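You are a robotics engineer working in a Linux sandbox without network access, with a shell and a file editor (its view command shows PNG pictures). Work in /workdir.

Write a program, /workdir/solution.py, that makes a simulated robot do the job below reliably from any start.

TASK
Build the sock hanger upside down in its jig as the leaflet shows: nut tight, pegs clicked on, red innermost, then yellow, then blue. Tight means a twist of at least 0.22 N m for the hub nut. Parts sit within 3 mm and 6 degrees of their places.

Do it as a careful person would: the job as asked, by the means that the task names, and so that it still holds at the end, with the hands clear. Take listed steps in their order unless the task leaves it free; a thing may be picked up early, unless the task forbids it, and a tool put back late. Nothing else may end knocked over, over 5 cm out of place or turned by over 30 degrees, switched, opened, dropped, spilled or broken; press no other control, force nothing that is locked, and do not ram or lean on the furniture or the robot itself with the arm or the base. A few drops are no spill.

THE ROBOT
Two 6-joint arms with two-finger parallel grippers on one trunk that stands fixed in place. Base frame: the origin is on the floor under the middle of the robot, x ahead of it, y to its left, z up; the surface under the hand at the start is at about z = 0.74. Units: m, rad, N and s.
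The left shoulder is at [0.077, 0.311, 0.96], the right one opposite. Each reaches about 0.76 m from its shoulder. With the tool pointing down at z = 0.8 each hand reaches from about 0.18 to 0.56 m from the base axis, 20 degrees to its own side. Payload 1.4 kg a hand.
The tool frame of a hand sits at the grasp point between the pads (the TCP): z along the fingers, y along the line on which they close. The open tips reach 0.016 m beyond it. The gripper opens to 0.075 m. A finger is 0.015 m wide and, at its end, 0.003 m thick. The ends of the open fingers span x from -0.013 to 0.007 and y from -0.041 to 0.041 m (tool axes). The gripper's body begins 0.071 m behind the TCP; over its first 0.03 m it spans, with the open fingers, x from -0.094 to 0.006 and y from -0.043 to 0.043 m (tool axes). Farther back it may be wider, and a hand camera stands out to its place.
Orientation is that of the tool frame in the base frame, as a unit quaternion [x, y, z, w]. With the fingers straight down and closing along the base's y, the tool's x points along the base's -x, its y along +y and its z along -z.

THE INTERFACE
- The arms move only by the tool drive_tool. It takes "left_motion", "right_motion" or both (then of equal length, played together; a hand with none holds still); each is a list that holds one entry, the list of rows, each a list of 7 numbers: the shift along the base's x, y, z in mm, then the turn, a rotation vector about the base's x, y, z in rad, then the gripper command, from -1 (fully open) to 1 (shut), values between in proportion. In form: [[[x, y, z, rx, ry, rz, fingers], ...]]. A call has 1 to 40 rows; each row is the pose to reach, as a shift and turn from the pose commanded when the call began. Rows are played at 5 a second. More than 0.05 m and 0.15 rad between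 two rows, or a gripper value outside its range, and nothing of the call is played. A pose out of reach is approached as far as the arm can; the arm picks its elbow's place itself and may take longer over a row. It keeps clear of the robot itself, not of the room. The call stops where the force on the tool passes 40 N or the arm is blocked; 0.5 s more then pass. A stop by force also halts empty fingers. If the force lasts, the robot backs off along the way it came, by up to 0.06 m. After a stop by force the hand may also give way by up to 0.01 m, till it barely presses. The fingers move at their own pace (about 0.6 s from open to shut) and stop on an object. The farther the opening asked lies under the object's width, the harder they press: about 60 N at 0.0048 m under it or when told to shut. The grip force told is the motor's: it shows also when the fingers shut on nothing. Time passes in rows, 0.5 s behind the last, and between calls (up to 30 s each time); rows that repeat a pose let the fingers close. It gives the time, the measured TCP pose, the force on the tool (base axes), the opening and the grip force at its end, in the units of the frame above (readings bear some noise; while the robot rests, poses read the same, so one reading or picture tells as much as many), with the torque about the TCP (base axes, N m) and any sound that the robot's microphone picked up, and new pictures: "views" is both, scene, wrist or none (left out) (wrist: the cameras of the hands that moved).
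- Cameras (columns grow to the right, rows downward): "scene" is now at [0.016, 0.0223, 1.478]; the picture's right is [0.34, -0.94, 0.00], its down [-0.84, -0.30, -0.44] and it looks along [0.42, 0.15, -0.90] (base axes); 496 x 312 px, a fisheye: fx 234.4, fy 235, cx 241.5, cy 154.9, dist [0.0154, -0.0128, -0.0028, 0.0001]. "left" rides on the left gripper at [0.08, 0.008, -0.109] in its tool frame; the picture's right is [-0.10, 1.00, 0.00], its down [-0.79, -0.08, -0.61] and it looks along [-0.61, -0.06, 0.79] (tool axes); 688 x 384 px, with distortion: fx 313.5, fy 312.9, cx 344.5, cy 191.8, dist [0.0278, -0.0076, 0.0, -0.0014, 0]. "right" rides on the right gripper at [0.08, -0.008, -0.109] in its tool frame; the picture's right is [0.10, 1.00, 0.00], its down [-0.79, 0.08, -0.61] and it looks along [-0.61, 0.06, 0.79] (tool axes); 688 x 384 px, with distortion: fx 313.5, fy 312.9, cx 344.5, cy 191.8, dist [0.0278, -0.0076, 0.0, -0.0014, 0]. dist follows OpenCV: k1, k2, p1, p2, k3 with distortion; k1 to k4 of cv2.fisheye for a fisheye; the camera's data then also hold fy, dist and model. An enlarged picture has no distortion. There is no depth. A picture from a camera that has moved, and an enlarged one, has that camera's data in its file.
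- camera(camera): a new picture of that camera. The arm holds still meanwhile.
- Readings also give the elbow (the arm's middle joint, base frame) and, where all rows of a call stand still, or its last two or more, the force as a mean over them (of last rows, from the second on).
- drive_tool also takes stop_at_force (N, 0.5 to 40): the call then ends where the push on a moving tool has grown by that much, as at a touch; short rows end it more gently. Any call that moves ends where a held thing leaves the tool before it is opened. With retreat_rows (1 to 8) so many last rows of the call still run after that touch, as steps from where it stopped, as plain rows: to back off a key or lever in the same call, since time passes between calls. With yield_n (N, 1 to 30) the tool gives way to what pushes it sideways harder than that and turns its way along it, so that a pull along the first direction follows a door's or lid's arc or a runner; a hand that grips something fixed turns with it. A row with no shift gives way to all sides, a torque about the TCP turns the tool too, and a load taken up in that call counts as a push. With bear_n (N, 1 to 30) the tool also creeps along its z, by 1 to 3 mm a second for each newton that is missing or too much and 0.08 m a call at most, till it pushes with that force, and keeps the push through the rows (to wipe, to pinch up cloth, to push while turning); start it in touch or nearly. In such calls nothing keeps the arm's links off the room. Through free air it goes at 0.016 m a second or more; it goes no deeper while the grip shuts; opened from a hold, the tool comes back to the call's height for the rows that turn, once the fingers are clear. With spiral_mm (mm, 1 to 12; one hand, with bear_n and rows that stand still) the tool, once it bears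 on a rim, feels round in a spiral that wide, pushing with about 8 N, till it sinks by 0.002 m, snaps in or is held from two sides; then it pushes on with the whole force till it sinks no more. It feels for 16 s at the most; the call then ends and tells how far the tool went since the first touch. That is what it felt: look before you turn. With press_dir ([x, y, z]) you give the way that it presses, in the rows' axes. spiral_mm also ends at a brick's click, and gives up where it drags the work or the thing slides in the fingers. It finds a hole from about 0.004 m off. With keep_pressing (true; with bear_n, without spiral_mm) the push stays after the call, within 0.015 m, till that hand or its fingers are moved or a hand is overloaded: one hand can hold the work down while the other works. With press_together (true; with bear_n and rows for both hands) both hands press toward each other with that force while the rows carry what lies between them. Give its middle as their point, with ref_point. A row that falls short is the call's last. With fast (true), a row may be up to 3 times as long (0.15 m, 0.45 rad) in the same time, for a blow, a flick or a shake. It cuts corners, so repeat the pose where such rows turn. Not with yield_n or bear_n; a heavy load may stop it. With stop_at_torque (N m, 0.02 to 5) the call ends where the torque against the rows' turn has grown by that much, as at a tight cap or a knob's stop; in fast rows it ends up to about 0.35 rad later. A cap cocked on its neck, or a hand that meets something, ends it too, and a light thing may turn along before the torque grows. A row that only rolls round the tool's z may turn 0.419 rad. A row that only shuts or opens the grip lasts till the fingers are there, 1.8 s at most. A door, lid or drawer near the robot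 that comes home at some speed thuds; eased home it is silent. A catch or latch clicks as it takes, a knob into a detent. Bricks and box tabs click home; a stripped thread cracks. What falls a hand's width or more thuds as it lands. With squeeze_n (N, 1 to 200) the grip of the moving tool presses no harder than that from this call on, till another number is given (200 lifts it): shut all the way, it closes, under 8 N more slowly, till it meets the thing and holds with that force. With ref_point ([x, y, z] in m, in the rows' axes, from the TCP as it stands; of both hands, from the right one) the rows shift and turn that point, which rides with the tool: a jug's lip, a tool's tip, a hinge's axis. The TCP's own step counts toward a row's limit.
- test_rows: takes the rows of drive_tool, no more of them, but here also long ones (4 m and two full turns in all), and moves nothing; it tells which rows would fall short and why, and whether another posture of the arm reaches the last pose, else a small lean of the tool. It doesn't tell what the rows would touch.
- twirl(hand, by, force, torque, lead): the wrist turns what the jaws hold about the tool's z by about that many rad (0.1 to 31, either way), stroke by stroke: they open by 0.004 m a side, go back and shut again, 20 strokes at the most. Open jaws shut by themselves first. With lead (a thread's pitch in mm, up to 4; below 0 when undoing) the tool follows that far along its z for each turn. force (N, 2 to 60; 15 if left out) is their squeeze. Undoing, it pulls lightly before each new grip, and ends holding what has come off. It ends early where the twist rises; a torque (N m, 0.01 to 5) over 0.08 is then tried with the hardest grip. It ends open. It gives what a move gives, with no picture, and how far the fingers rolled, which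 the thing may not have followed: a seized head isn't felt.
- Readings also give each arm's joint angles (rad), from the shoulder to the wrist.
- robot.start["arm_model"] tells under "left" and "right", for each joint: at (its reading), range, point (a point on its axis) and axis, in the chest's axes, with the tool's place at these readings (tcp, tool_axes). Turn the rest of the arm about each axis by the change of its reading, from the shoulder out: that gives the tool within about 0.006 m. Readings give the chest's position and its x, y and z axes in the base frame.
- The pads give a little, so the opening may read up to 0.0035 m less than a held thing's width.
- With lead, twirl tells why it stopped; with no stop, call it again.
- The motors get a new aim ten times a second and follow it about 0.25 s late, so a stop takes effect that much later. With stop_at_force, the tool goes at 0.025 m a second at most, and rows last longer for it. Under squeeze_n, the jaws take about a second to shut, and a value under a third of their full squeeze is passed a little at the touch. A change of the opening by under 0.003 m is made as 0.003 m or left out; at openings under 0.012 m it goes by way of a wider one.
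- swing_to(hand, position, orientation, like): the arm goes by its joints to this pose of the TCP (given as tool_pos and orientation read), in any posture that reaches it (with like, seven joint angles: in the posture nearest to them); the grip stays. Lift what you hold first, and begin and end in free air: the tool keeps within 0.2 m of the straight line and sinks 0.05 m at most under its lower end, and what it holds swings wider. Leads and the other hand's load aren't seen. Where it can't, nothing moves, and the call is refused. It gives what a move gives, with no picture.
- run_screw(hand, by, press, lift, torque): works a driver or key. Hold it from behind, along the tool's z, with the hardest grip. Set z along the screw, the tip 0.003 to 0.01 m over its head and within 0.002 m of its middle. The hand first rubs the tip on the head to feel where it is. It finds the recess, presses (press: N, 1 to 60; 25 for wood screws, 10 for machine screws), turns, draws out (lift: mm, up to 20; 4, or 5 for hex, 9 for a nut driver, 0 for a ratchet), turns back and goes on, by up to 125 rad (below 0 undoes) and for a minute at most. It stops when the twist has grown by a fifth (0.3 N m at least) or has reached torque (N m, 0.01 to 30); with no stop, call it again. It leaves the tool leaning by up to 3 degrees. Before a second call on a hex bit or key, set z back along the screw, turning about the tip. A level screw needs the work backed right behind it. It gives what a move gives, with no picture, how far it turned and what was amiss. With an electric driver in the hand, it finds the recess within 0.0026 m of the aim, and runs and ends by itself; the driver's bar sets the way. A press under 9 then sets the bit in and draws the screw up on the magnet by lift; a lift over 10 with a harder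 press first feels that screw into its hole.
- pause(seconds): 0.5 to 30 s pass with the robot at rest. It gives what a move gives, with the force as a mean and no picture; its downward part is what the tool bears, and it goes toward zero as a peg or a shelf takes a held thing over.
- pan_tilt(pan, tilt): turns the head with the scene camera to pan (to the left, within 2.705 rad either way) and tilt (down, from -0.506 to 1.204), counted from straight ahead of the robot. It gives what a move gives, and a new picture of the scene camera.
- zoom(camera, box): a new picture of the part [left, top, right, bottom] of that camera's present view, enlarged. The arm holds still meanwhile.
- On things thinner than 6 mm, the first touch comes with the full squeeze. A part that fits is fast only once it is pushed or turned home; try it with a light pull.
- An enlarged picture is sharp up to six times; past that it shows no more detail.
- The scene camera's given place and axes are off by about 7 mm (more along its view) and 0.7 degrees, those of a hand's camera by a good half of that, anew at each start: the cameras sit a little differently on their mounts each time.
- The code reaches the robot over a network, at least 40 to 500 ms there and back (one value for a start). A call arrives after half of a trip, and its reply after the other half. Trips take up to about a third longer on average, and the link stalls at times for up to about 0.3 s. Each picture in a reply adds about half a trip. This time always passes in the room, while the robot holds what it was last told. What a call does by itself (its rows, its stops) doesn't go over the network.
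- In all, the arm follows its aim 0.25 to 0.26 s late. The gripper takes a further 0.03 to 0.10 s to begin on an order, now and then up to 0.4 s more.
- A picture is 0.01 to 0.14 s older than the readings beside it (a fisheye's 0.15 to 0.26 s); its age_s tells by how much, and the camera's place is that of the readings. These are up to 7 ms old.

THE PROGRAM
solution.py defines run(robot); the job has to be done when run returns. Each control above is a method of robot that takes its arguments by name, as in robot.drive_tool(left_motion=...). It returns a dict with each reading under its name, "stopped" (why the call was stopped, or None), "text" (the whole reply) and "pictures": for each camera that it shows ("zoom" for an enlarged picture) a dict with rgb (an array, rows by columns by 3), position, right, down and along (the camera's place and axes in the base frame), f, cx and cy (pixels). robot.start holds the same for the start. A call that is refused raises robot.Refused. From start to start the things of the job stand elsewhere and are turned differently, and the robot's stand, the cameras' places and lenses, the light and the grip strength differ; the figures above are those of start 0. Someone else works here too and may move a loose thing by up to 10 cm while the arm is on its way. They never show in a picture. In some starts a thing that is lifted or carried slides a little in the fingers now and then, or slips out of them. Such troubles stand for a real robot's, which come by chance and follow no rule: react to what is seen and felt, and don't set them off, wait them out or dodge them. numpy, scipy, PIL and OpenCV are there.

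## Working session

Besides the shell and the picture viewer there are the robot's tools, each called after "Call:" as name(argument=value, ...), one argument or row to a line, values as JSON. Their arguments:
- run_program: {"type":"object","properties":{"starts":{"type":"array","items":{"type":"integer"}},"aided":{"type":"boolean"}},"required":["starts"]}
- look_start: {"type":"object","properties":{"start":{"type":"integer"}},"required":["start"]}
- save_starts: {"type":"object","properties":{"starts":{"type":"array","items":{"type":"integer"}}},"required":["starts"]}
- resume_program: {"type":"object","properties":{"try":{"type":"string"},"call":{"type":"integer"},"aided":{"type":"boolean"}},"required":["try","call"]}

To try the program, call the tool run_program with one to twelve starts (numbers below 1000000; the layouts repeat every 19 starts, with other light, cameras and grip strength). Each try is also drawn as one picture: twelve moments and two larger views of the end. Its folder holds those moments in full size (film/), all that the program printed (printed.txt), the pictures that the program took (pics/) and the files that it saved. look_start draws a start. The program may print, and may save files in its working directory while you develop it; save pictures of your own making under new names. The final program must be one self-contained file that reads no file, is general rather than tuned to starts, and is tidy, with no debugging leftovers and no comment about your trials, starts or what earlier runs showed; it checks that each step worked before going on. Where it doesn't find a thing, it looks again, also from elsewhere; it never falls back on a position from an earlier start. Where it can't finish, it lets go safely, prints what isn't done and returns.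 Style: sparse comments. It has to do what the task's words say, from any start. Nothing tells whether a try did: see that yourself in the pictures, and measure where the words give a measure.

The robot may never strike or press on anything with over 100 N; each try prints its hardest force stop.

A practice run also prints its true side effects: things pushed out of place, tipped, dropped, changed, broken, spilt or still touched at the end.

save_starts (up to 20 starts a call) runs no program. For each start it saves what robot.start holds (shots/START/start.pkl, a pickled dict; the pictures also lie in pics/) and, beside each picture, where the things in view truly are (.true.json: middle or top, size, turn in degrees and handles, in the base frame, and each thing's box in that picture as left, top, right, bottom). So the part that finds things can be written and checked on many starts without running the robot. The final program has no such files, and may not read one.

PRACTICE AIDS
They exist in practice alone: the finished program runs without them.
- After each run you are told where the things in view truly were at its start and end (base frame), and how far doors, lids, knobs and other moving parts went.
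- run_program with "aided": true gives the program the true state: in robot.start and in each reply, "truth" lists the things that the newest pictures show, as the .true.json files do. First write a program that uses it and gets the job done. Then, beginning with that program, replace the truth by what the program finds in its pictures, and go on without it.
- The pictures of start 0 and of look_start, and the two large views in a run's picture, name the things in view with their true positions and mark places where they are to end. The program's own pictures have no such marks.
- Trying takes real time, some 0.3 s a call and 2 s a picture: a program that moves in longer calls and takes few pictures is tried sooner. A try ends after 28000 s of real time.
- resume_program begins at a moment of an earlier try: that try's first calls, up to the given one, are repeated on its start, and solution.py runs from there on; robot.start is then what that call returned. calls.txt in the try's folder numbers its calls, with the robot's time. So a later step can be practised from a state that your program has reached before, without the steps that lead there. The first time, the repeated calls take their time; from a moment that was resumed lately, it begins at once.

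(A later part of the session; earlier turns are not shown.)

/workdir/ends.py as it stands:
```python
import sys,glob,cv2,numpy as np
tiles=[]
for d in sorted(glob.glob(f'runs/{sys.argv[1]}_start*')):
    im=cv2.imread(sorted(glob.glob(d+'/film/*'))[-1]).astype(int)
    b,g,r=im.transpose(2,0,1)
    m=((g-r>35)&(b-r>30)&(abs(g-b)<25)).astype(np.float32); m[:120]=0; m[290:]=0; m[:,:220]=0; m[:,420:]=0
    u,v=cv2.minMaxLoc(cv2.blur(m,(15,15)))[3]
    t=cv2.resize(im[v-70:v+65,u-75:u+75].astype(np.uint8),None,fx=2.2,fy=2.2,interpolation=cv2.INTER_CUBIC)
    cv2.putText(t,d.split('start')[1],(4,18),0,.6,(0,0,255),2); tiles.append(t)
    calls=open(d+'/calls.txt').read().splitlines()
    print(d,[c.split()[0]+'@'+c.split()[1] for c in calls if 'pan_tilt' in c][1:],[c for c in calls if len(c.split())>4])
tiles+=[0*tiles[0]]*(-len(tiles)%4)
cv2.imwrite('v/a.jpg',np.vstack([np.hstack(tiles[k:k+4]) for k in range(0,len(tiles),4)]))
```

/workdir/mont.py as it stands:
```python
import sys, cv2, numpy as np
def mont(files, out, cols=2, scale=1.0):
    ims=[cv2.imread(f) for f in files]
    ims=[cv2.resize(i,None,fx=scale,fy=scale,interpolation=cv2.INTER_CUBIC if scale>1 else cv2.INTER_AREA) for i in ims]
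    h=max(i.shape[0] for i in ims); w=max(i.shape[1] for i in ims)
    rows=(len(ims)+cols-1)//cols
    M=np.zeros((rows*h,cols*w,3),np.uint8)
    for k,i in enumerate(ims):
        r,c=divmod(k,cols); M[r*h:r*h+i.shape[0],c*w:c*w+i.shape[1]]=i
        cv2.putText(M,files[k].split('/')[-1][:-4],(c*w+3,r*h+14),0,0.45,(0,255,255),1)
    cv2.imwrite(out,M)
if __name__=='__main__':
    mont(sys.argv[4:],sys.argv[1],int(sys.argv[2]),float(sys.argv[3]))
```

Call:
run_program(
  starts=[145,146,147,148,149,150,151,152,153,154,155,156],
)

```text
start 145: the program ran to its end; ended at 1441 s after 581 calls; force stops 0; side effects: none; picture: runs/047_start145/film.png
truly, at the start (base frame, m): hanger hook middle [0.221, 0.147, 0.751], turned -3.0 degrees; hanger hub middle [0.477, -0.189, 0.747], turned 50.0 degrees; hanger arm middle [0.303, 0.384, 0.75], turned -32.0 degrees; hanger arm middle [0.466, -0.405, 0.75], turned -1.0 degrees; hanger arm middle [0.543, 0.182, 0.75], turned -92.0 degrees; hanger arm middle [0.493, -0.496, 0.75], turned -173.0 degrees; hub nut middle [0.369, -0.159, 0.75], turned 94.0 degrees; hanger peg middle [0.395, 0.254, 0.791], turned -11.0 degrees; hanger peg middle [0.385, -0.3, 0.791], turned 8.0 degrees; hanger peg middle [0.334, -0.263, 0.791], turned 8.0 degrees; hanger peg middle [0.378, 0.167, 0.791], turned -11.0 degrees; hanger peg middle [0.346, -0.35, 0.791], turned 8.0 degrees; hanger peg middle [0.342, 0.219, 0.791], turned -11.0 degrees; hanger peg middle [0.391, -0.344, 0.791], turned 8.0 degrees; hanger peg middle [0.334, 0.176, 0.791], turned -11.0 degrees; hanger peg middle [0.379, -0.257, 0.791], turned 8.0 degrees
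truly, at the end (base frame, m): hanger hub middle [0.385, -0.013, 0.83], turned -135.0 degrees; hanger arm middle [0.446, 0.052, 0.837], turned 48.0 degrees; hanger arm middle [0.319, 0.047, 0.837], turned 138.0 degrees; hanger arm middle [0.45, -0.074, 0.837], turned -42.0 degrees; hanger arm middle [0.324, -0.079, 0.837], turned -132.0 degrees; hub nut middle [0.385, -0.014, 0.849], turned -172.0 degrees; hanger peg middle [0.334, 0.034, 0.876], turned -42.0 degrees; hanger peg middle [0.469, -0.09, 0.876], turned 138.0 degrees; hanger peg middle [0.277, -0.131, 0.876], turned -132.0 degrees; hanger peg middle [0.433, 0.038, 0.876], turned 48.0 degrees; hanger peg middle [0.307, -0.098, 0.876], turned 48.0 degrees; hanger peg middle [0.493, 0.104, 0.876], turned 48.0 degrees; hanger peg middle [0.436, -0.06, 0.876], turned 138.0 degrees; hanger peg middle [0.463, 0.071, 0.876], turned 48.0 degrees; hanger peg middle [0.502, -0.121, 0.876], turned 137.0 degrees; hanger peg middle [0.337, -0.064, 0.876], turned -132.0 degrees
The sock hanger is built.

start 146: the program ran to its end; ended at 1580 s after 645 calls; force stops 1, the hardest at 40 N; side effects: none; picture: runs/047_start146/film.png
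truly, at the start (base frame, m): hanger hook middle [0.329, 0.06, 0.751], turned -4.0 degrees; hanger hub middle [0.323, -0.387, 0.747], turned -173.0 degrees; hanger arm middle [0.493, 0.255, 0.75], turned -19.0 degrees; hanger arm middle [0.214, -0.291, 0.75], turned -130.0 degrees; hanger arm middle [0.316, 0.278, 0.75], turned -141.0 degrees; hanger arm middle [0.358, -0.494, 0.75], turned -14.0 degrees; hub nut middle [0.218, -0.535, 0.75], turned -175.0 degrees; hanger peg middle [0.478, 0.174, 0.791], turned -2.0 degrees; hanger peg middle [0.374, -0.259, 0.791], turned -27.0 degrees; hanger peg middle [0.354, -0.2, 0.791], turned -27.0 degrees; hanger peg middle [0.474, 0.086, 0.791], turned -2.0 degrees; hanger peg middle [0.314, -0.278, 0.791], turned -27.0 degrees; hanger peg middle [0.431, 0.132, 0.791], turned -2.0 degrees; hanger peg middle [0.355, -0.299, 0.791], turned -27.0 degrees; hanger peg middle [0.429, 0.088, 0.791], turned -2.0 degrees; hanger peg middle [0.394, -0.22, 0.791], turned -27.0 degrees
truly, at the end (base frame, m): hanger hub middle [0.377, -0.094, 0.83], turned -143.0 degrees; hanger arm middle [0.433, -0.164, 0.837], turned -51.0 degrees; hanger arm middle [0.308, -0.151, 0.837], turned -140.0 degrees; hanger arm middle [0.321, -0.024, 0.837], turned 129.0 degrees; hanger arm middle [0.448, -0.039, 0.837], turned 39.0 degrees; hub nut middle [0.378, -0.094, 0.849], turned -23.0 degrees; hanger peg middle [0.334, -0.039, 0.876], turned 130.0 degrees; hanger peg middle [0.289, -0.167, 0.876], turned -140.0 degrees; hanger peg middle [0.254, -0.196, 0.876], turned -140.0 degrees; hanger peg middle [0.433, -0.051, 0.876], turned 39.0 degrees; hanger peg middle [0.449, -0.183, 0.876], turned -51.0 degrees; hanger peg middle [0.503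, 0.005, 0.876], turned 39.0 degrees; hanger peg middle [0.421, -0.148, 0.876], turned -51.0 degrees; hanger peg middle [0.305, -0.005, 0.876], turned -50.0 degrees; hanger peg middle [0.478, -0.217, 0.876], turned -51.0 degrees; hanger peg middle [0.323, -0.138, 0.876], turned 40.0 degrees
Trying again, as the arm is not where it was.
The sock hanger is built.

start 147: the program ran to its end; ended at 1527 s after 625 calls; force stops 1, the hardest at 40 N; side effects: none; picture: runs/047_start147/film.png
truly, at the start (base frame, m): hanger hook middle [0.343, 0.16, 0.751], turned 14.0 degrees; hanger hub middle [0.324, -0.206, 0.747], turned -15.0 degrees; hanger arm middle [0.349, 0.323, 0.75], turned -12.0 degrees; hanger arm middle [0.271, -0.013, 0.75], turned 104.0 degrees; hanger arm middle [0.333, 0.54, 0.75], turned 13.0 degrees; hanger arm middle [0.545, -0.451, 0.75], turned -174.0 degrees; hub nut middle [0.391, -0.418, 0.75], turned 102.0 degrees; hanger peg middle [0.463, 0.256, 0.791], turned 27.0 degrees; hanger peg middle [0.518, -0.205, 0.791], turned 20.0 degrees; hanger peg middle [0.461, -0.179, 0.791], turned 20.0 degrees; hanger peg middle [0.502, 0.177, 0.791], turned 27.0 degrees; hanger peg middle [0.491, -0.262, 0.791], turned 20.0 degrees; hanger peg middle [0.442, 0.196, 0.791], turned 27.0 degrees; hanger peg middle [0.533, -0.247, 0.791], turned 20.0 degrees; hanger peg middle [0.462, 0.157, 0.791], turned 27.0 degrees; hanger peg middle [0.504, -0.164, 0.791], turned 20.0 degrees
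truly, at the end (base frame, m): hanger hub middle [0.431, -0.003, 0.83], turned 47.0 degrees; hanger arm middle [0.492, 0.064, 0.837], turned 48.0 degrees; hanger arm middle [0.365, 0.057, 0.837], turned 138.0 degrees; hanger arm middle [0.497, -0.063, 0.837], turned -42.0 degrees; hanger arm middle [0.371, -0.069, 0.837], turned -132.0 degrees; hub nut middle [0.431, -0.003, 0.849], turned -122.0 degrees; hanger peg middle [0.384, -0.055, 0.876], turned 48.0 degrees; hanger peg middle [0.346, 0.074, 0.876], turned 138.0 degrees; hanger peg middle [0.549, -0.11, 0.876], turned -43.0 degrees; hanger peg middle [0.479, 0.049, 0.876], turned 48.0 degrees; hanger peg middle [0.516, -0.08, 0.876], turned 137.0 degrees; hanger peg middle [0.538, 0.115, 0.876], turned 48.0 degrees; hanger peg middle [0.482, -0.05, 0.876], turned 138.0 degrees; hanger peg middle [0.354, -0.088, 0.876], turned 48.0 degrees; hanger peg middle [0.324, -0.122, 0.876], turned -132.0 degrees; hanger peg middle [0.379, 0.044, 0.876], turned 138.0 degrees
The sock hanger is built.

start 148: the program ran to its end; ended at 1741 s after 842 calls; force stops 0; side effects: none; picture: runs/047_start148/film.png
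truly, at the start (base frame, m): hanger hook middle [0.42, 0.104, 0.751], turned 21.0 degrees; hanger hub middle [0.547, -0.227, 0.747], turned 79.0 degrees; hanger arm middle [0.495, 0.244, 0.75], turned 5.0 degrees; hanger arm middle [0.468, -0.485, 0.75], turned -179.0 degrees; hanger arm middle [0.454, 0.383, 0.75], turned -6.0 degrees; hanger arm middle [0.335, -0.498, 0.75], turned 104.0 degrees; hub nut middle [0.371, -0.324, 0.75], turned 75.0 degrees; hanger peg middle [0.631, 0.173, 0.791], turned -10.0 degrees; hanger peg middle [0.539, -0.367, 0.791], turned 3.0 degrees; hanger peg middle [0.492, -0.325, 0.791], turned 3.0 degrees; hanger peg middle [0.616, 0.086, 0.791], turned -10.0 degrees; hanger peg middle [0.497, -0.413, 0.791], turned 3.0 degrees; hanger peg middle [0.58, 0.137, 0.791], turned -10.0 degrees; hanger peg middle [0.542, -0.411, 0.791], turned 3.0 degrees; hanger peg middle [0.572, 0.094, 0.791], turned -10.0 degrees; hanger peg middle [0.537, -0.323, 0.791], turned 3.0 degrees
truly, at the end (base frame, m): hanger hub middle [0.51, -0.113, 0.83], turned 43.0 degrees; hanger arm middle [0.574, -0.176, 0.837], turned -44.0 degrees; hanger arm middle [0.446, -0.177, 0.837], turned -135.0 degrees; hanger arm middle [0.573, -0.049, 0.837], turned 46.0 degrees; hanger arm middle [0.446, -0.051, 0.837], turned 136.0 degrees; hub nut middle [0.51, -0.113, 0.849], turned 174.0 degrees; hanger peg middle [0.461, -0.065, 0.876], turned -44.0 degrees; hanger peg middle [0.593, -0.194, 0.876], turned 136.0 degrees; hanger peg middle [0.625, -0.225, 0.876], turned -46.0 degrees; hanger peg middle [0.56, -0.163, 0.876], turned -43.0 degrees; hanger peg middle [0.428, -0.194, 0.876], turned 45.0 degrees; hanger peg middle [0.396, -0.002, 0.876],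 turned -44.0 degrees; hanger peg middle [0.559, -0.063, 0.876], turned 47.0 degrees; hanger peg middle [0.59, -0.031, 0.876], turned 47.0 degrees; hanger peg middle [0.397, -0.226, 0.876], turned 45.0 degrees; hanger peg middle [0.46, -0.163, 0.876], turned 45.0 degrees
Trying again, as the hook has slid too far in the fingers.
The sock hanger is built.

start 149: the program ran to its end; ended at 1300 s after 594 calls; force stops 0; side effects: none; picture: runs/047_start149/film.png
truly, at the start (base frame, m): hanger hook middle [0.262, 0.139, 0.751], turned -41.0 degrees; hanger hub middle [0.253, -0.094, 0.747], turned 6.0 degrees; hanger arm middle [0.519, 0.13, 0.75], turned -69.0 degrees; hanger arm middle [0.236, -0.49, 0.75], turned -119.0 degrees; hanger arm middle [0.416, 0.295, 0.75], turned 138.0 degrees; hanger arm middle [0.382, -0.508, 0.75], turned -140.0 degrees; hub nut middle [0.23, -0.339, 0.75], turned 98.0 degrees; hanger peg middle [0.424, 0.195, 0.791], turned 3.0 degrees; hanger peg middle [0.384, -0.286, 0.791], turned 14.0 degrees; hanger peg middle [0.329, -0.254, 0.791], turned 14.0 degrees; hanger peg middle [0.428, 0.107, 0.791], turned 3.0 degrees; hanger peg middle [0.35, -0.34, 0.791], turned 14.0 degrees; hanger peg middle [0.381, 0.149, 0.791], turned 3.0 degrees; hanger peg middle [0.394, -0.329, 0.791], turned 14.0 degrees; hanger peg middle [0.383, 0.105, 0.791], turned 3.0 degrees; hanger peg middle [0.373, -0.244, 0.791], turned 14.0 degrees
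truly, at the end (base frame, m): hanger hub middle [0.383, -0.089, 0.83], turned -52.0 degrees; hanger arm middle [0.44, -0.157, 0.837], turned -49.0 degrees; hanger arm middle [0.451, -0.032, 0.837], turned 41.0 degrees; hanger arm middle [0.324, -0.021, 0.837], turned 131.0 degrees; hanger arm middle [0.314, -0.148, 0.837], turned -139.0 degrees; hub nut middle [0.382, -0.089, 0.849], turned 132.0 degrees; hanger peg middle [0.329, -0.135, 0.876], turned 42.0 degrees; hanger peg middle [0.457, -0.177, 0.876], turned 130.0 degrees; hanger peg middle [0.486, -0.21, 0.876], turned -49.0 degrees; hanger peg middle [0.436, -0.045, 0.876], turned 42.0 degrees; hanger peg middle [0.295, -0.165, 0.876], turned 41.0 degrees; hanger peg middle [0.505, 0.014, 0.876], turned 41.0 degrees; hanger peg middle [0.428, -0.143, 0.876], turned 131.0 degrees; hanger peg middle [0.307, -0.002, 0.876], turned -48.0 degrees; hanger peg middle [0.262, -0.195, 0.876], turned -139.0 degrees; hanger peg middle [0.337, -0.036, 0.876], turned 131.0 degrees
The sock hanger is built.

start 150: the program ran to its end; ended at 1345 s after 588 calls; force stops 0; side effects: none; picture: runs/047_start150/film.png
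truly, at the start (base frame, m): hanger hook middle [0.262, 0.189, 0.751], turned 23.0 degrees; hanger hub middle [0.254, -0.075, 0.747], turned -94.0 degrees; hanger arm middle [0.439, 0.099, 0.75], turned 29.0 degrees; hanger arm middle [0.317, -0.33, 0.75], turned -15.0 degrees; hanger arm middle [0.268, 0.385, 0.75], turned 56.0 degrees; hanger arm middle [0.465, -0.448, 0.75], turned 121.0 degrees; hub nut middle [0.314, -0.48, 0.75], turned 73.0 degrees; hanger peg middle [0.469, 0.276, 0.791], turned -8.0 degrees; hanger peg middle [0.485, -0.273, 0.791], turned -5.0 degrees; hanger peg middle [0.444, -0.226, 0.791], turned -5.0 degrees; hanger peg middle [0.456, 0.189, 0.791], turned -8.0 degrees; hanger peg middle [0.436, -0.313, 0.791], turned -5.0 degrees; hanger peg middle [0.418, 0.239, 0.791], turned -8.0 degrees; hanger peg middle [0.481, -0.317, 0.791], turned -5.0 degrees; hanger peg middle [0.412, 0.195, 0.791], turned -8.0 degrees; hanger peg middle [0.488, -0.229, 0.791], turned -5.0 degrees
truly, at the end (base frame, m): hanger hub middle [0.408, -0.039, 0.83], turned 46.0 degrees; hanger arm middle [0.475, -0.098, 0.837], turned -41.0 degrees; hanger arm middle [0.341, 0.021, 0.837], turned 139.0 degrees; hanger arm middle [0.468, 0.027, 0.837], turned 48.0 degrees; hanger arm middle [0.348, -0.106, 0.837], turned -131.0 degrees; hub nut middle [0.408, -0.039, 0.849], turned -158.0 degrees; hanger peg middle [0.356, 0.008, 0.876], turned -41.0 degrees; hanger peg middle [0.494, -0.115, 0.876], turned 138.0 degrees; hanger peg middle [0.528, -0.144, 0.876], turned -41.0 degrees; hanger peg middle [0.455, 0.013, 0.876], turned 49.0 degrees; hanger peg middle [0.332, -0.125, 0.876], turned -131.0 degrees; hanger peg middle [0.515, 0.08, 0.876],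 turned 48.0 degrees; hanger peg middle [0.361, -0.091, 0.876], turned -131.0 degrees; hanger peg middle [0.485, 0.046, 0.876], turned 49.0 degrees; hanger peg middle [0.302, -0.159, 0.876], turned 49.0 degrees; hanger peg middle [0.46, -0.086, 0.876], turned -41.0 degrees
The sock hanger is built.

start 151: the program ran to its end; ended at 1630 s after 708 calls; force stops 0; side effects: none; picture: runs/047_start151/film.png
truly, at the start (base frame, m): hanger hook middle [0.308, 0.202, 0.751], turned 18.0 degrees; hanger hub middle [0.488, -0.259, 0.747], turned 122.0 degrees; hanger arm middle [0.296, 0.299, 0.75], turned -178.0 degrees; hanger arm middle [0.54, 0.29, 0.75], turned -3.0 degrees; hanger arm middle [0.332, -0.368, 0.75], turned 159.0 degrees; hub nut middle [0.495, -0.394, 0.75], turned 145.0 degrees; hanger peg middle [0.499, 0.202, 0.791], turned -39.0 degrees; hanger peg middle [0.388, -0.24, 0.791], turned -14.0 degrees; hanger peg middle [0.355, -0.187, 0.791], turned -14.0 degrees; hanger peg middle [0.444, 0.134, 0.791], turned -39.0 degrees; hanger peg middle [0.333, -0.272, 0.791], turned -14.0 degrees; hanger peg middle [0.437, 0.196, 0.791], turned -39.0 degrees; hanger peg middle [0.377, -0.283, 0.791], turned -14.0 degrees; hanger peg middle [0.409, 0.162, 0.791], turned -39.0 degrees; hanger peg middle [0.398, -0.198, 0.791], turned -14.0 degrees; hanger peg middle [0.344, -0.229, 0.791], turned -14.0 degrees
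truly, at the end (base frame, m): hanger hub middle [0.386, -0.067, 0.83], turned -144.0 degrees; hanger arm middle [0.331, 0.004, 0.837], turned 129.0 degrees; hanger arm middle [0.442, -0.137, 0.837], turned -51.0 degrees; hanger arm middle [0.457, -0.011, 0.837], turned 39.0 degrees; hanger arm middle [0.315, -0.122, 0.837], turned -141.0 degrees; hub nut middle [0.386, -0.067, 0.849], turned -10.0 degrees; hanger peg middle [0.442, -0.024, 0.876], turned -141.0 degrees; hanger peg middle [0.296, -0.138, 0.876], turned 38.0 degrees; hanger peg middle [0.261, -0.166, 0.876], turned 39.0 degrees; hanger peg middle [0.343, -0.011, 0.876], turned 129.0 degrees; hanger peg middle [0.457, -0.157, 0.876], turned -52.0 degrees; hanger peg middle [0.512, 0.032, 0.876], turned -140.0 degrees; hanger peg middle [0.429, -0.122, 0.876], turned -52.0 degrees; hanger peg middle [0.477, 0.004, 0.876], turned -142.0 degrees; hanger peg middle [0.485, -0.192, 0.876], turned -52.0 degrees; hanger peg middle [0.331, -0.11, 0.876], turned 38.0 degrees
The sock hanger is built.

start 152: the program ran to its end; ended at 1615 s after 683 calls; force stops 0; side effects: none; picture: runs/047_start152/film.png
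truly, at the start (base frame, m): hanger hook middle [0.334, 0.129, 0.751], turned -25.0 degrees; hanger hub middle [0.534, -0.196, 0.747], turned -2.0 degrees; hanger arm middle [0.597, 0.262, 0.75], turned -72.0 degrees; hanger arm middle [0.449, -0.465, 0.75], turned 19.0 degrees; hanger arm middle [0.423, 0.373, 0.75], turned -12.0 degrees; hanger arm middle [0.475, -0.607, 0.75], turned 34.0 degrees; hub nut middle [0.318, -0.06, 0.75], turned 170.0 degrees; hanger peg middle [0.463, 0.227, 0.791], turned 4.0 degrees; hanger peg middle [0.56, -0.331, 0.791], turned -5.0 degrees; hanger peg middle [0.519, -0.284, 0.791], turned -5.0 degrees; hanger peg middle [0.469, 0.139, 0.791], turned 4.0 degrees; hanger peg middle [0.512, -0.371, 0.791], turned -5.0 degrees; hanger peg middle [0.421, 0.18, 0.791], turned 4.0 degrees; hanger peg middle [0.557, -0.375, 0.791], turned -5.0 degrees; hanger peg middle [0.424, 0.136, 0.791], turned 4.0 degrees; hanger peg middle [0.564, -0.287, 0.791], turned -5.0 degrees
truly, at the end (base frame, m): hanger hub middle [0.483, -0.083, 0.83], turned -44.0 degrees; hanger arm middle [0.423, -0.15, 0.837], turned -131.0 degrees; hanger arm middle [0.417, -0.023, 0.837], turned 138.0 degrees; hanger arm middle [0.549, -0.143, 0.837], turned -42.0 degrees; hanger arm middle [0.544, -0.017, 0.837], turned 48.0 degrees; hub nut middle [0.483, -0.083, 0.849], turned -65.0 degrees; hanger peg middle [0.432, -0.036, 0.876], turned -42.0 degrees; hanger peg middle [0.398, -0.006, 0.876], turned 138.0 degrees; hanger peg middle [0.602, -0.19, 0.876], turned -42.0 degrees; hanger peg middle [0.531, -0.032, 0.876], turned 48.0 degrees; hanger peg middle [0.406, -0.169, 0.876], turned 49.0 degrees; hanger peg middle [0.365, 0.024, 0.876], turned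 -42.0 degrees; hanger peg middle [0.436, -0.135, 0.876], turned 48.0 degrees; hanger peg middle [0.568, -0.16, 0.876], turned -42.0 degrees; hanger peg middle [0.376, -0.202, 0.876], turned 48.0 degrees; hanger peg middle [0.534, -0.13, 0.876], turned -42.0 degrees
Trying again, as the arm has slid too far in the fingers.
The sock hanger is built.

start 153: the program ran to its end; ended at 1717 s after 784 calls; force stops 0; side effects: none; picture: runs/047_start153/film.png
truly, at the start (base frame, m): hanger hook middle [0.377, 0.252, 0.751], turned -27.0 degrees; hanger hub middle [0.39, -0.325, 0.747], turned -136.0 degrees; hanger arm middle [0.614, 0.409, 0.75], turned -27.0 degrees; hanger arm middle [0.473, -0.437, 0.75], turned -153.0 degrees; hanger arm middle [0.403, 0.532, 0.75], turned -68.0 degrees; hanger arm middle [0.309, -0.433, 0.75], turned 105.0 degrees; hub nut middle [0.3, -0.125, 0.75], turned -139.0 degrees; hanger peg middle [0.541, 0.271, 0.791], turned 33.0 degrees; hanger peg middle [0.524, -0.201, 0.791], turned -13.0 degrees; hanger peg middle [0.49, -0.148, 0.791], turned -13.0 degrees; hanger peg middle [0.589, 0.197, 0.791], turned 33.0 degrees; hanger peg middle [0.471, -0.234, 0.791], turned -13.0 degrees; hanger peg middle [0.528, 0.209, 0.791], turned 33.0 degrees; hanger peg middle [0.515, -0.244, 0.791], turned -13.0 degrees; hanger peg middle [0.552, 0.172, 0.791], turned 33.0 degrees; hanger peg middle [0.534, -0.158, 0.791], turned -13.0 degrees
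truly, at the end (base frame, m): hanger hub middle [0.472, -0.008, 0.83], turned 135.0 degrees; hanger arm middle [0.534, 0.057, 0.837], turned 48.0 degrees; hanger arm middle [0.41, -0.073, 0.837], turned -133.0 degrees; hanger arm middle [0.407, 0.053, 0.837], turned 138.0 degrees; hanger arm middle [0.537, -0.07, 0.837], turned -43.0 degrees; hub nut middle [0.472, -0.008, 0.849], turned -122.0 degrees; hanger peg middle [0.52, 0.043, 0.876], turned 48.0 degrees; hanger peg middle [0.393, -0.092, 0.876], turned 47.0 degrees; hanger peg middle [0.362, -0.125, 0.876], turned -134.0 degrees; hanger peg middle [0.424, -0.059, 0.876], turned 47.0 degrees; hanger peg middle [0.556, -0.087, 0.876], turned -43.0 degrees; hanger peg middle [0.581, 0.109, 0.876], turned 47.0 degrees; hanger peg middle [0.523, -0.056, 0.876], turned -43.0 degrees; hanger peg middle [0.388, 0.07, 0.876], turned -43.0 degrees; hanger peg middle [0.589, -0.117, 0.876], turned -43.0 degrees; hanger peg middle [0.421, 0.04, 0.876], turned -43.0 degrees
Trying again, as the hub is not where it was.
Trying again, as the arm slipped out of the fingers.
Trying again, as the red peg has slid too far in the fingers.
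The sock hanger is built.

start 154: the program ran to its end; ended at 1556 s after 597 calls; force stops 0; side effects: none; picture: runs/047_start154/film.png
truly, at the start (base frame, m): hanger hook middle [0.21, 0.095, 0.751], turned -6.0 degrees; hanger hub middle [0.269, -0.081, 0.747], turned -6.0 degrees; hanger arm middle [0.452, 0.271, 0.75], turned -1.0 degrees; hanger arm middle [0.214, -0.301, 0.75], turned -80.0 degrees; hanger arm middle [0.307, 0.376, 0.75], turned -164.0 degrees; hanger arm middle [0.416, -0.609, 0.75], turned 97.0 degrees; hub nut middle [0.364, -0.234, 0.75], turned 120.0 degrees; hanger peg middle [0.442, 0.122, 0.791], turned -32.0 degrees; hanger peg middle [0.502, -0.303, 0.791], turned 3.0 degrees; hanger peg middle [0.455, -0.261, 0.791], turned 3.0 degrees; hanger peg middle [0.396, 0.047, 0.791], turned -32.0 degrees; hanger peg middle [0.46, -0.349, 0.791], turned 3.0 degrees; hanger peg middle [0.381, 0.109, 0.791], turned -32.0 degrees; hanger peg middle [0.505, -0.347, 0.791], turned 3.0 degrees; hanger peg middle [0.358, 0.071, 0.791], turned -32.0 degrees; hanger peg middle [0.5, -0.259, 0.791], turned 3.0 degrees
truly, at the end (base frame, m): hanger hub middle [0.375, -0.066, 0.83], turned 42.0 degrees; hanger arm middle [0.439, -0.004, 0.837], turned 45.0 degrees; hanger arm middle [0.437, -0.13, 0.837], turned -45.0 degrees; hanger arm middle [0.312, -0.002, 0.837], turned 135.0 degrees; hanger arm middle [0.31, -0.129, 0.837], turned -135.0 degrees; hub nut middle [0.375, -0.066, 0.849], turned -158.0 degrees; hanger peg middle [0.324, -0.115, 0.876], turned -135.0 degrees; hanger peg middle [0.455, -0.148, 0.876], turned 134.0 degrees; hanger peg middle [0.487, -0.18, 0.876], turned -45.0 degrees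; hanger peg middle [0.425, -0.017, 0.876], turned 45.0 degrees; hanger peg middle [0.293, -0.147, 0.876], turned 45.0 degrees; hanger peg middle [0.262, 0.048, 0.876], turned 135.0 degrees; hanger peg middle [0.326, -0.016, 0.876], turned 135.0 degrees; hanger peg middle [0.457, 0.014, 0.876], turned 45.0 degrees; hanger peg middle [0.261, -0.179, 0.876], turned -135.0 degrees; hanger peg middle [0.423, -0.116, 0.876], turned 135.0 degrees
The sock hanger is built.

start 155: the program ran to its end; ended at 1470 s after 681 calls; force stops 0; side effects: none; picture: runs/047_start155/film.png
truly, at the start (base frame, m): hanger hook middle [0.348, 0.203, 0.751], turned -9.0 degrees; hanger hub middle [0.336, -0.239, 0.747], turned 38.0 degrees; hanger arm middle [0.49, 0.363, 0.75], turned -22.0 degrees; hanger arm middle [0.385, -0.346, 0.75], turned -7.0 degrees; hanger arm middle [0.558, 0.481, 0.75], turned 158.0 degrees; hanger arm middle [0.508, -0.436, 0.75], turned -11.0 degrees; hub nut middle [0.452, -0.116, 0.75], turned -149.0 degrees; hanger peg middle [0.525, 0.262, 0.791], turned 2.0 degrees; hanger peg middle [0.507, -0.253, 0.791], turned -6.0 degrees; hanger peg middle [0.467, -0.204, 0.791], turned -6.0 degrees; hanger peg middle [0.529, 0.174, 0.791], turned 2.0 degrees; hanger peg middle [0.457, -0.292, 0.791], turned -6.0 degrees; hanger peg middle [0.482, 0.216, 0.791], turned 2.0 degrees; hanger peg middle [0.502, -0.297, 0.791], turned -6.0 degrees; hanger peg middle [0.484, 0.172, 0.791], turned 2.0 degrees; hanger peg middle [0.512, -0.209, 0.791], turned -6.0 degrees
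truly, at the end (base frame, m): hanger hub middle [0.46, 0.017, 0.83], turned -51.0 degrees; hanger arm middle [0.393, -0.042, 0.837], turned -138.0 degrees; hanger arm middle [0.528, 0.076, 0.837], turned 42.0 degrees; hanger arm middle [0.402, 0.084, 0.837], turned 132.0 degrees; hanger arm middle [0.519, -0.05, 0.837], turned -48.0 degrees; hub nut middle [0.461, 0.017, 0.849], turned -149.0 degrees; hanger peg middle [0.408, -0.029, 0.876], turned 43.0 degrees; hanger peg middle [0.375, -0.059, 0.876], turned -137.0 degrees; hanger peg middle [0.566, -0.102, 0.876], turned -49.0 degrees; hanger peg middle [0.513, 0.063, 0.876], turned 42.0 degrees; hanger peg middle [0.536, -0.069, 0.876], turned -48.0 degrees; hanger peg middle [0.355, 0.137, 0.876], turned 132.0 degrees; hanger peg middle [0.415, 0.07, 0.876], turned -49.0 degrees; hanger peg middle [0.385, 0.103, 0.876], turned 131.0 degrees; hanger peg middle [0.342, -0.09, 0.876], turned 43.0 degrees; hanger peg middle [0.506, -0.035, 0.876], turned -48.0 degrees
The sock hanger is built.

start 156: the program ran to its end; ended at 1474 s after 658 calls; force stops 0; side effects: none; picture: runs/047_start156/film.png
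truly, at the start (base frame, m): hanger hook middle [0.315, 0.198, 0.751], turned -23.0 degrees; hanger hub middle [0.503, -0.111, 0.747], turned -146.0 degrees; hanger arm middle [0.335, 0.408, 0.75], turned 8.0 degrees; hanger arm middle [0.556, -0.416, 0.75], turned 2.0 degrees; hanger arm middle [0.384, 0.511, 0.75], turned 139.0 degrees; hanger arm middle [0.43, -0.361, 0.75], turned -13.0 degrees; hub nut middle [0.596, -0.494, 0.75], turned 14.0 degrees; hanger peg middle [0.516, 0.329, 0.791], turned -26.0 degrees; hanger peg middle [0.612, -0.244, 0.791], turned -7.0 degrees; hanger peg middle [0.572, -0.195, 0.791], turned -7.0 degrees; hanger peg middle [0.477, 0.25, 0.791], turned -26.0 degrees; hanger peg middle [0.562, -0.282, 0.791], turned -7.0 degrees; hanger peg middle [0.456, 0.309, 0.791], turned -26.0 degrees; hanger peg middle [0.607, -0.288, 0.791], turned -7.0 degrees; hanger peg middle [0.436, 0.27, 0.791], turned -26.0 degrees; hanger peg middle [0.567, -0.239, 0.791], turned -7.0 degrees
truly, at the end (base frame, m): hanger hub middle [0.477, 0.009, 0.83], turned 138.0 degrees; hanger arm middle [0.418, -0.059, 0.837], turned -131.0 degrees; hanger arm middle [0.536, 0.077, 0.837], turned 50.0 degrees; hanger arm middle [0.409, 0.067, 0.837], turned 140.0 degrees; hanger arm middle [0.545, -0.05, 0.837], turned -40.0 degrees; hub nut middle [0.477, 0.009, 0.849], turned 112.0 degrees; hanger peg middle [0.523, 0.062, 0.876], turned -130.0 degrees; hanger peg middle [0.402, -0.078, 0.876], turned 49.0 degrees; hanger peg middle [0.599, -0.095, 0.876], turned -40.0 degrees; hanger peg middle [0.424, 0.055, 0.876], turned 140.0 degrees; hanger peg middle [0.565, -0.066, 0.876], turned -41.0 degrees; hanger peg middle [0.581, 0.13, 0.876],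 turned -131.0 degrees; hanger peg middle [0.431, -0.044, 0.876], turned 49.0 degrees; hanger peg middle [0.552, 0.096, 0.876], turned -130.0 degrees; hanger peg middle [0.372, -0.112, 0.876], turned 49.0 degrees; hanger peg middle [0.53, -0.037, 0.876], turned -41.0 degrees
The sock hanger is built.
```

```bash
cd /workdir && md5sum solution.py final_b.py runs/047_start145/solution.py && python3 ends.py 047
```

```text
8af11f96095798300d1745b0e01a9c1c  solution.py
8af11f96095798300d1745b0e01a9c1c  final_b.py
8af11f96095798300d1745b0e01a9c1c  runs/047_start145/solution.py
runs/047_start145 [] []
runs/047_start146 ['135@294.3'] []
runs/047_start147 [] []
runs/047_start148 ['61@129.5'] []
runs/047_start149 [] []
runs/047_start150 [] []
runs/047_start151 ['38@90.1'] []
runs/047_start152 ['198@408.9'] []
runs/047_start153 ['67@147.2', '223@424.9', '529@1254.8'] []
runs/047_start154 [] []
runs/047_start155 [] []
runs/047_start156 [] []
```

View /workdir/v/a.jpg

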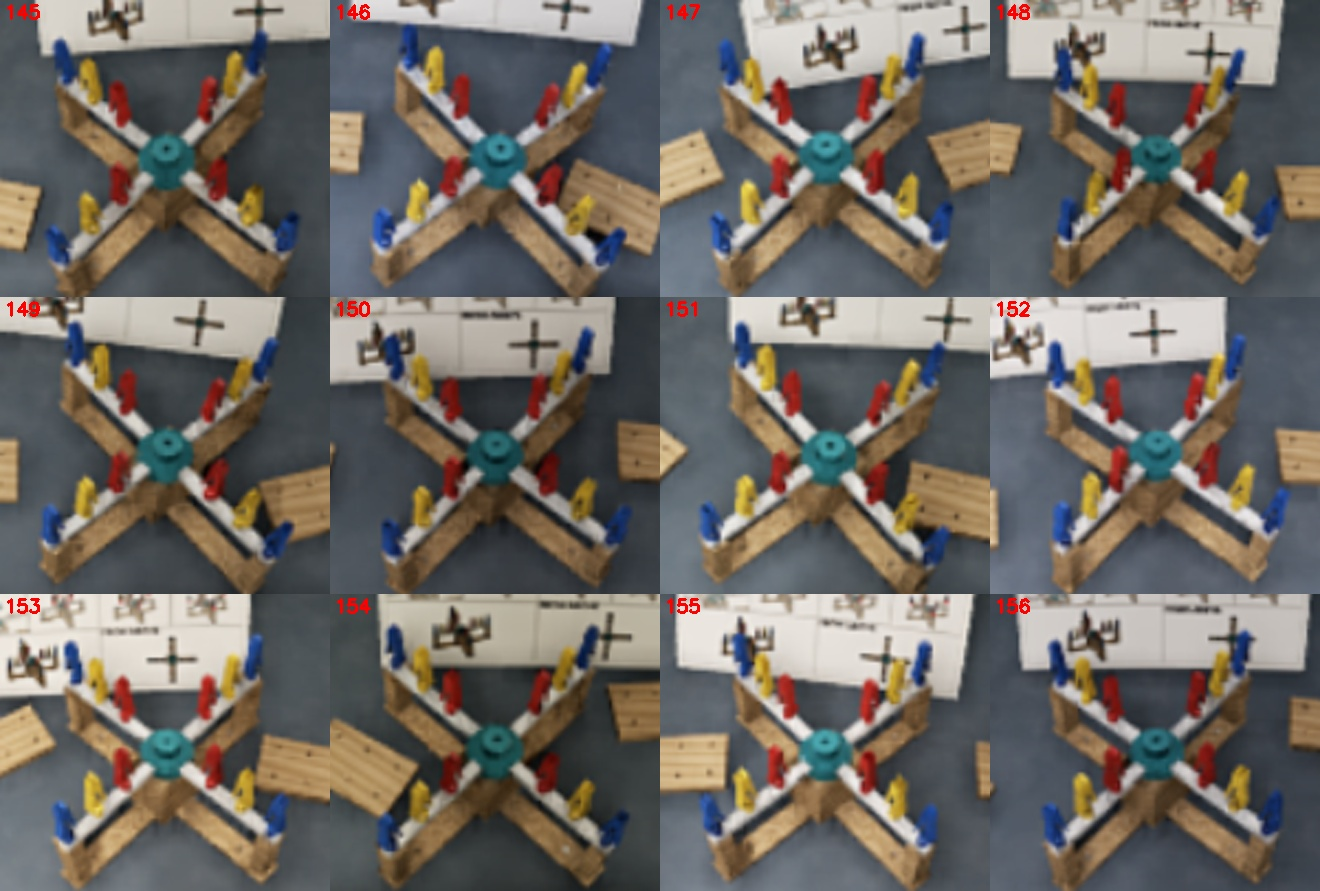

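```bash
cd /workdir && python3 - <<'EOF'
import glob,os
for s in (146,147):
    d=f'runs/047_start{s}'
    c=[l.split() for l in open(d+'/calls.txt')]
    n=0
    for i,l in enumerate(c):
        n+=l[3] in('camera','zoom','pan_tilt')
        if l[3]=='swing_to' and float(l[1])>600:
            print(s,l[0],l[1],'pics so far',n,' '.join(f"{x[3][:3]}{float(x[1])-float(p[1]):.1f}" for p,x in zip(c[i-7:i+4],c[i-6:i+5])))
    f=sorted(os.listdir(d+'/pics')); print(len(f),f[:4],f[-2:],n)
EOF
for d in runs/044_start*; do echo -n "$d: "; grep -h -i "twist\|tighten\|torque" $d/log.txt | grep -v TEXT | tail -1 | cut -c1-130; done; grep -n "DEBUG" src/j_job.py | grep -i "torque" | cut -c1-200; tail -1 runs/044_start102/trace.txt | cut -c1-700
```

```text
146 352 937.8 pics so far 99 dri1.2 dri1.4 dri8.9 dri1.0 dri2.6 dri1.8 swi1.0 dri1.2 dri1.4 dri2.1 cam0.2
146 422 1097.9 pics so far 116 dri2.2 dri1.2 dri1.4 dri2.4 dri10.9 dri2.1 swi1.0 dri9.2 dri1.2 cam0.3 dri3.1
146 518 1301.1 pics so far 136 dri2.2 dri1.4 dri1.4 dri2.4 dri10.8 dri3.2 swi1.0 dri8.3 cam0.3 dri3.1 cam0.3
146 604 1490.0 pics so far 156 dri2.2 dri2.3 dri1.6 dri1.4 dri2.4 dri7.7 swi1.0 dri9.2 cam0.3 dri3.3 cam0.3
146 641 1568.6 pics so far 166 dri2.4 cam0.3 zoo0.5 dri2.3 dri2.2 dri2.0 swi1.0 dri1.2 dri1.4 dri2.5 dri6.4
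338 ['000_left.json', '000_left.png', '000_right.json', '000_right.png'] ['694_zoom.json', '694_zoom.png'] 166
147 308 836.1 pics so far 89 dri1.9 dri1.2 dri1.4 dri8.7 dri2.7 dri2.6 swi1.1 dri1.2 dri1.4 dri2.7 cam0.3
147 382 1011.5 pics so far 106 dri2.3 dri2.2 dri1.4 dri1.5 dri2.6 dri8.4 swi1.0 dri5.7 cam0.4 dri3.1 dri1.6
147 469 1195.4 pics so far 126 dri2.3 dri2.2 dri1.4 dri1.5 dri2.4 dri9.0 swi1.1 dri5.5 cam0.3 dri3.0 cam0.2
147 576 1425.4 pics so far 148 dri2.3 dri1.4 dri1.4 dri2.5 dri11.2 dri3.3 swi1.1 dri8.3 cam0.4 dri3.4 dri1.6
322 ['000_left.json', '000_left.png', '000_right.json', '000_right.png'] ['673_zoom.json', '673_zoom.png'] 158
runs/044_start102: [341/77]   twist 0.49 [0.01, 0.72, 0.56] 0.0304
runs/044_start103: [464/103]   twist 0.46 [-0.06, 0.27, 0.76] 0.0288
runs/044_start104: [392/87]   twist 0.47 [0.08, -0.12, 0.57] 0.0307
runs/044_start105: [320/77]   twist 0.46 [0.07, 0.49, 0.54] 0.0291
runs/044_start106: [334/75]   twist 0.53 [0.83, 0.66, 0.72] 0.0308
runs/044_start107: [369/89]   twist 0.45 [-0.04, 0.16, 0.54] 0.0306
runs/044_start111: [311/75]   twist 0.42 [0.02, -0.05, 0.57] 0.0286
runs/044_start116: [354/82]   twist 0.44 [0.08, 0.13, 0.55] 0.0286
runs/044_start120: [347/79]   twist 0.44 [0.33, 0.15, 0.55] 0.0306
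runs/044_start127: [354/86]   twist 0.43 [0.29, 0.05, 0.53] 0.0288
runs/044_start129: [367/84]   twist 0.42 [-0.05, 0.2, 0.49] 0.0306
runs/044_start132: [365/88]   twist 0.46 [0.28, 0.17, 0.6] 0.0306
426:            log('  twist', round(torque, 2), hand.reply[hand.side + '_wrist_torque'], hand.opening)  # DEBUG
{"call": 628, "side": "left", "aims": [[-1.28, 0.067, 1.581, 1.431, 1.581, -0.0035], [-1.3111, 0.064, 1.5805, 1.4351, 1.5854, 0.0158], [-1.3111, 0.064, 1.5805, 1.4351, 1.5854, 0.0158], [-1.301, 0.089, 1.5982, 1.418, 1.5705, -0.0005]], "n": 8, "q0": [-1.0252, 0.1105, 1.5952, 1.3881, 1.5341, -0.1786], "q": [-1.304, 0.0828, 1.5933, 1.4202, 1.5724, -0.0035], "f": [-0.7, 0.1, 1.3], "tq": [-0.02, 0.02, -0.05], "grip": 0.2533333333333333, "op": 0.0278, "t": 1601.7, "o": "{}", "held": "", "by": "follow"}
```

```bash
cd /workdir && python3 - <<'EOF'
import glob,os
for s in (146,147,145,149):
    d=f'runs/047_start{s}'
    c=[l.split() for l in open(d+'/calls.txt')]
    for i,l in enumerate(c):
        if l[3]=='swing_to' and float(l[1])<1000:
            print(s,l[0],l[1],' '.join(f"{x[3][:3]}{float(x[1])-float(p[1]):.1f}" for p,x in zip(c[i-8:i+6],c[i-7:i+7])))
EOF
grep -h -B3 -A2 "TEXT.*40 N\|TEXT.*force" runs/044_start129/log.txt | grep -v CREPT | cut -c1-220 | head -20
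```

```text
146 18 40.8 dri1.7 dri8.6 pan1.4 zoo0.5 zoo0.4 zoo0.5 zoo0.4 swi9.6 dri6.1 cam0.3 dri4.2 cam0.3 dri4.5 cam0.3
146 28 70.3 dri4.2 cam0.3 dri4.5 cam0.3 dri6.4 cam0.3 dri6.0 swi1.1 dri6.8 cam0.4 dri3.7 cam0.4 dri4.6 cam0.4
146 65 158.8 dri1.5 dri2.3 cam0.3 cam0.5 zoo0.4 dri10.8 dri3.1 swi1.1 dri4.3 cam0.2 dri3.0 cam0.3 dri2.6 cam0.3
146 129 278.2 dri2.2 dri1.3 dri1.4 dri2.4 cam0.3 zoo0.5 dri9.1 swi1.0 dri5.2 cam0.3 dri3.1 cam0.3 dri5.9 pan1.3
146 140 303.9 cam0.3 dri5.9 pan1.3 zoo0.4 zoo0.5 zoo0.5 zoo0.4 swi7.8 dri5.1 cam0.3 dri3.0 cam0.4 dri2.4 cam0.3
146 197 424.1 dri2.2 dri1.2 dri1.4 dri2.4 cam0.4 zoo0.4 dri21.1 swi1.0 dri4.1 cam0.4 dri3.1 cam0.3 dri2.8 dri1.6
146 352 937.8 dri1.0 dri1.2 dri1.4 dri8.9 dri1.0 dri2.6 dri1.8 swi1.0 dri1.2 dri1.4 dri2.1 cam0.2 zoo0.5 dri2.3
147 18 37.4 dri1.8 dri6.7 pan1.4 zoo0.7 zoo0.4 zoo0.5 zoo0.5 swi8.8 dri6.5 cam0.4 dri4.0 cam0.3 cam0.5 dri5.6
147 29 67.5 cam0.3 cam0.5 dri5.6 cam0.3 dri4.6 cam0.3 dri6.6 swi1.0 dri6.5 cam0.3 dri4.0 cam0.3 dri5.5 cam0.4
147 70 163.3 dri1.3 dri1.4 dri2.3 cam0.3 zoo0.5 dri10.8 dri3.6 swi1.1 dri5.9 cam0.3 dri2.9 cam0.4 cam0.5 dri2.8
147 79 178.8 cam0.3 dri2.9 cam0.4 cam0.5 dri2.8 cam0.3 dri1.3 swi1.1 dri2.5 dri4.9 cam0.4 zoo0.4 dri3.5 dri1.7
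147 150 317.9 dri1.2 dri1.4 dri2.4 cam0.3 zoo0.6 dri11.3 dri3.7 swi1.1 dri4.7 cam0.3 dri3.2 cam0.3 dri2.9 cam0.3
147 204 427.8 dri2.3 dri1.2 dri1.5 dri2.4 cam0.3 zoo0.5 dri10.7 swi1.0 dri4.1 cam0.4 dri2.7 cam0.4 cam0.4 dri2.7
147 308 836.1 dri13.5 dri1.9 dri1.2 dri1.4 dri8.7 dri2.7 dri2.6 swi1.1 dri1.2 dri1.4 dri2.7 cam0.3 zoo0.5 dri2.3
145 18 42.8 dri1.7 dri9.1 pan1.5 zoo0.4 zoo0.4 zoo0.4 zoo0.4 swi10.8 dri6.3 cam0.3 dri3.9 cam0.2 dri4.5 cam0.2
145 29 72.2 cam0.2 dri4.5 cam0.2 cam0.4 dri6.1 cam0.2 dri6.3 swi1.0 dri6.3 cam0.2 dri3.9 cam0.2 dri4.7 cam0.2
145 67 159.3 dri3.7 dri1.2 dri1.4 dri2.3 cam0.3 zoo0.4 dri7.7 swi0.9 dri5.5 cam0.3 dri2.6 cam0.2 dri2.4 cam0.3
145 142 306.3 dri2.2 dri1.2 dri1.3 dri2.4 cam0.3 zoo0.3 dri8.1 swi1.0 dri6.6 cam0.3 cam0.4 dri2.8 cam0.2 dri2.6
145 195 405.8 dri2.1 dri1.2 dri1.4 dri2.3 cam0.3 zoo0.4 dri9.0 swi0.9 dri5.7 cam0.3 dri2.7 cam0.2 dri2.6 cam0.3
145 305 806.1 dri13.6 dri1.4 dri1.2 dri1.3 dri8.6 dri2.6 dri4.4 swi1.0 dri1.2 dri1.3 dri2.8 cam0.2 zoo0.4 dri2.2
145 377 994.9 dri2.2 dri2.1 dri1.4 dri1.4 dri2.3 dri10.9 dri2.7 swi1.0 dri9.1 cam0.2 dri3.1 cam0.2 dri1.6 dri2.2
149 18 38.6 dri1.4 dri9.2 pan1.1 zoo0.1 zoo0.2 zoo0.1 zoo0.1 swi10.9 dri5.9 cam0.1 dri3.6 cam0.0 dri4.6 cam0.1
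149 28 65.7 dri3.6 cam0.0 dri4.6 cam0.1 dri5.2 cam0.0 dri6.8 swi0.8 dri6.7 cam0.0 dri3.4 cam0.2 dri4.0 cam0.1
149 67 147.4 dri3.2 dri1.0 dri1.6 dri2.0 cam0.1 zoo0.1 dri7.8 swi0.7 dri6.1 cam0.1 dri2.6 cam0.0 dri2.4 cam0.1
149 142 273.8 dri2.0 dri1.0 dri1.2 dri2.1 cam0.1 zoo0.1 dri7.6 swi0.8 dri8.0 cam0.1 dri2.6 cam0.1 dri2.1 dri1.4
149 194 363.0 dri2.0 dri1.0 dri1.1 dri2.2 cam0.1 zoo0.1 dri9.6 swi0.8 dri8.1 cam0.1 dri3.5 cam0.1 dri2.7 cam0.1
149 297 719.9 dri13.8 dri1.2 dri1.0 dri1.1 dri8.5 dri2.3 dri1.7 swi0.8 dri1.0 dri1.2 dri1.8 cam0.0 zoo0.1 dri1.8
149 370 871.5 dri1.8 dri2.0 dri1.9 dri1.2 dri1.0 dri2.2 dri8.8 swi0.8 dri8.2 cam0.1 dri2.9 cam0.1 dri1.3 dri2.0
[692/158]   aim [ 0.35 -1.44  2.38 -0.03 -0.48 -0.15] -> [-0.14 -0.05  0.74  0.47 -0.29 -0.73] 3
[693/158]   sunk [-0.92  0.04  6.55  1.01  0.87 -0.94] [-6.3 -1.   2.1]
[694/158]   pressed 7 [-0.05 -0.56  4.26 -0.2  -0.11  0.44] [5.9 0.2 7.8]
[695/158]     TEXT drive_tool ['heard: snap', 'stops so far: 1, the hardest at 40 N', 'stopped in row 6 (right hand): the force on the tool passed its limit at 40 N (the readings are from after the stop); the commanded p
[695/158] STOP stopped in row 6 (right hand): the force on the tool passed its limit at 40 N (the readings are from after the stop); the commanded pose is now the measured one []
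[696/158]     TEXT swing_to ['stops so far: 1, the hardest at 40 N']
[696/158]   pressed 14 [ 0.09 -0.56 -0.45  0.07 -0.01 -0.  ] [-0.7 -0.1  2.1]
[697/158]     TEXT drive_tool ['stops so far: 1, the hardest at 40 N']
[698/158]     TEXT drive_tool ['stops so far: 1, the hardest at 40 N']
[699/158]     TEXT drive_tool ['stops so far: 1, the hardest at 40 N']
[699/158] SAVED 699 call 699 sim 1491.0 real 3626 cpu 212
[699/158] DETOUR blue peg left 2.9 [437.59 161.02 740.  ] lean 0.0 48 at [-4.    0.   62.93] way [ 0.5   0.   -0.87] 0.7
[700/158]     TEXT drive_tool ['stops so far: 1, the hardest at 40 N']
[701/158]     TEXT swing_to ['stops so far: 1, the hardest at 40 N']
[702/158]     TEXT drive_tool ['stops so far: 1, the hardest at 40 N']
[703/158]   look [-1.74 -0.01 -0.28  0.04 -0.26 -0.01] 0.96/103 0.76/365 0 [ 0.01  0.1  -0.01 -0.05  0.01  0.08]
[704/159]     TEXT drive_tool ['stops so far: 1, the hardest at 40 N']
[704/159]   down [-0.66 -0.31 -1.11  0.26  0.03  0.37]
[705/159]   look [ 0.48 -0.05  0.06  0.    0.05  0.02] 0.90/179 0.69/269 0 [ 0.13  0.1  -0.04 -0.04  0.03 -0.19]
[705/160]   at grasp [-0.61  0.12 -1.12  0.07  0.01  0.21] 0
```

```bash
cd /workdir && ls runs/047_start147/pics | grep png | sed -n 24,32p | tr '\n' ' '; echo; ls runs/047_start146/pics | grep png | tail -3 | tr '\n' ' '; python3 - <<'EOF'
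import glob
d='runs/047_start147'
c=[l.split() for l in open(d+'/calls.txt')]
n=sum(l[3] in('camera','zoom','pan_tilt') for l in c[:78])
f=sorted(glob.glob(d+'/pics/*.png'))[3:]
g=sorted(glob.glob('runs/047_start146/pics/*.png'))
open('/tmp/l','w').write(' '.join(f[n-1:n+1]+g[-2:]))
EOF
echo; cat /tmp/l; python3 mont.py v/a.jpg 2 0.8 $(cat /tmp/l)
```

```text
055_left.png 058_left.png 063_left.png 064_left.png 065_zoom.png 067_left.png 068_zoom.png 084_left.png 085_zoom.png 
691_left.png 693_left.png 694_zoom.png 
runs/047_start147/pics/097_right.png runs/047_start147/pics/103_right.png runs/047_start146/pics/693_left.png runs/047_start146/pics/694_zoom.png
```

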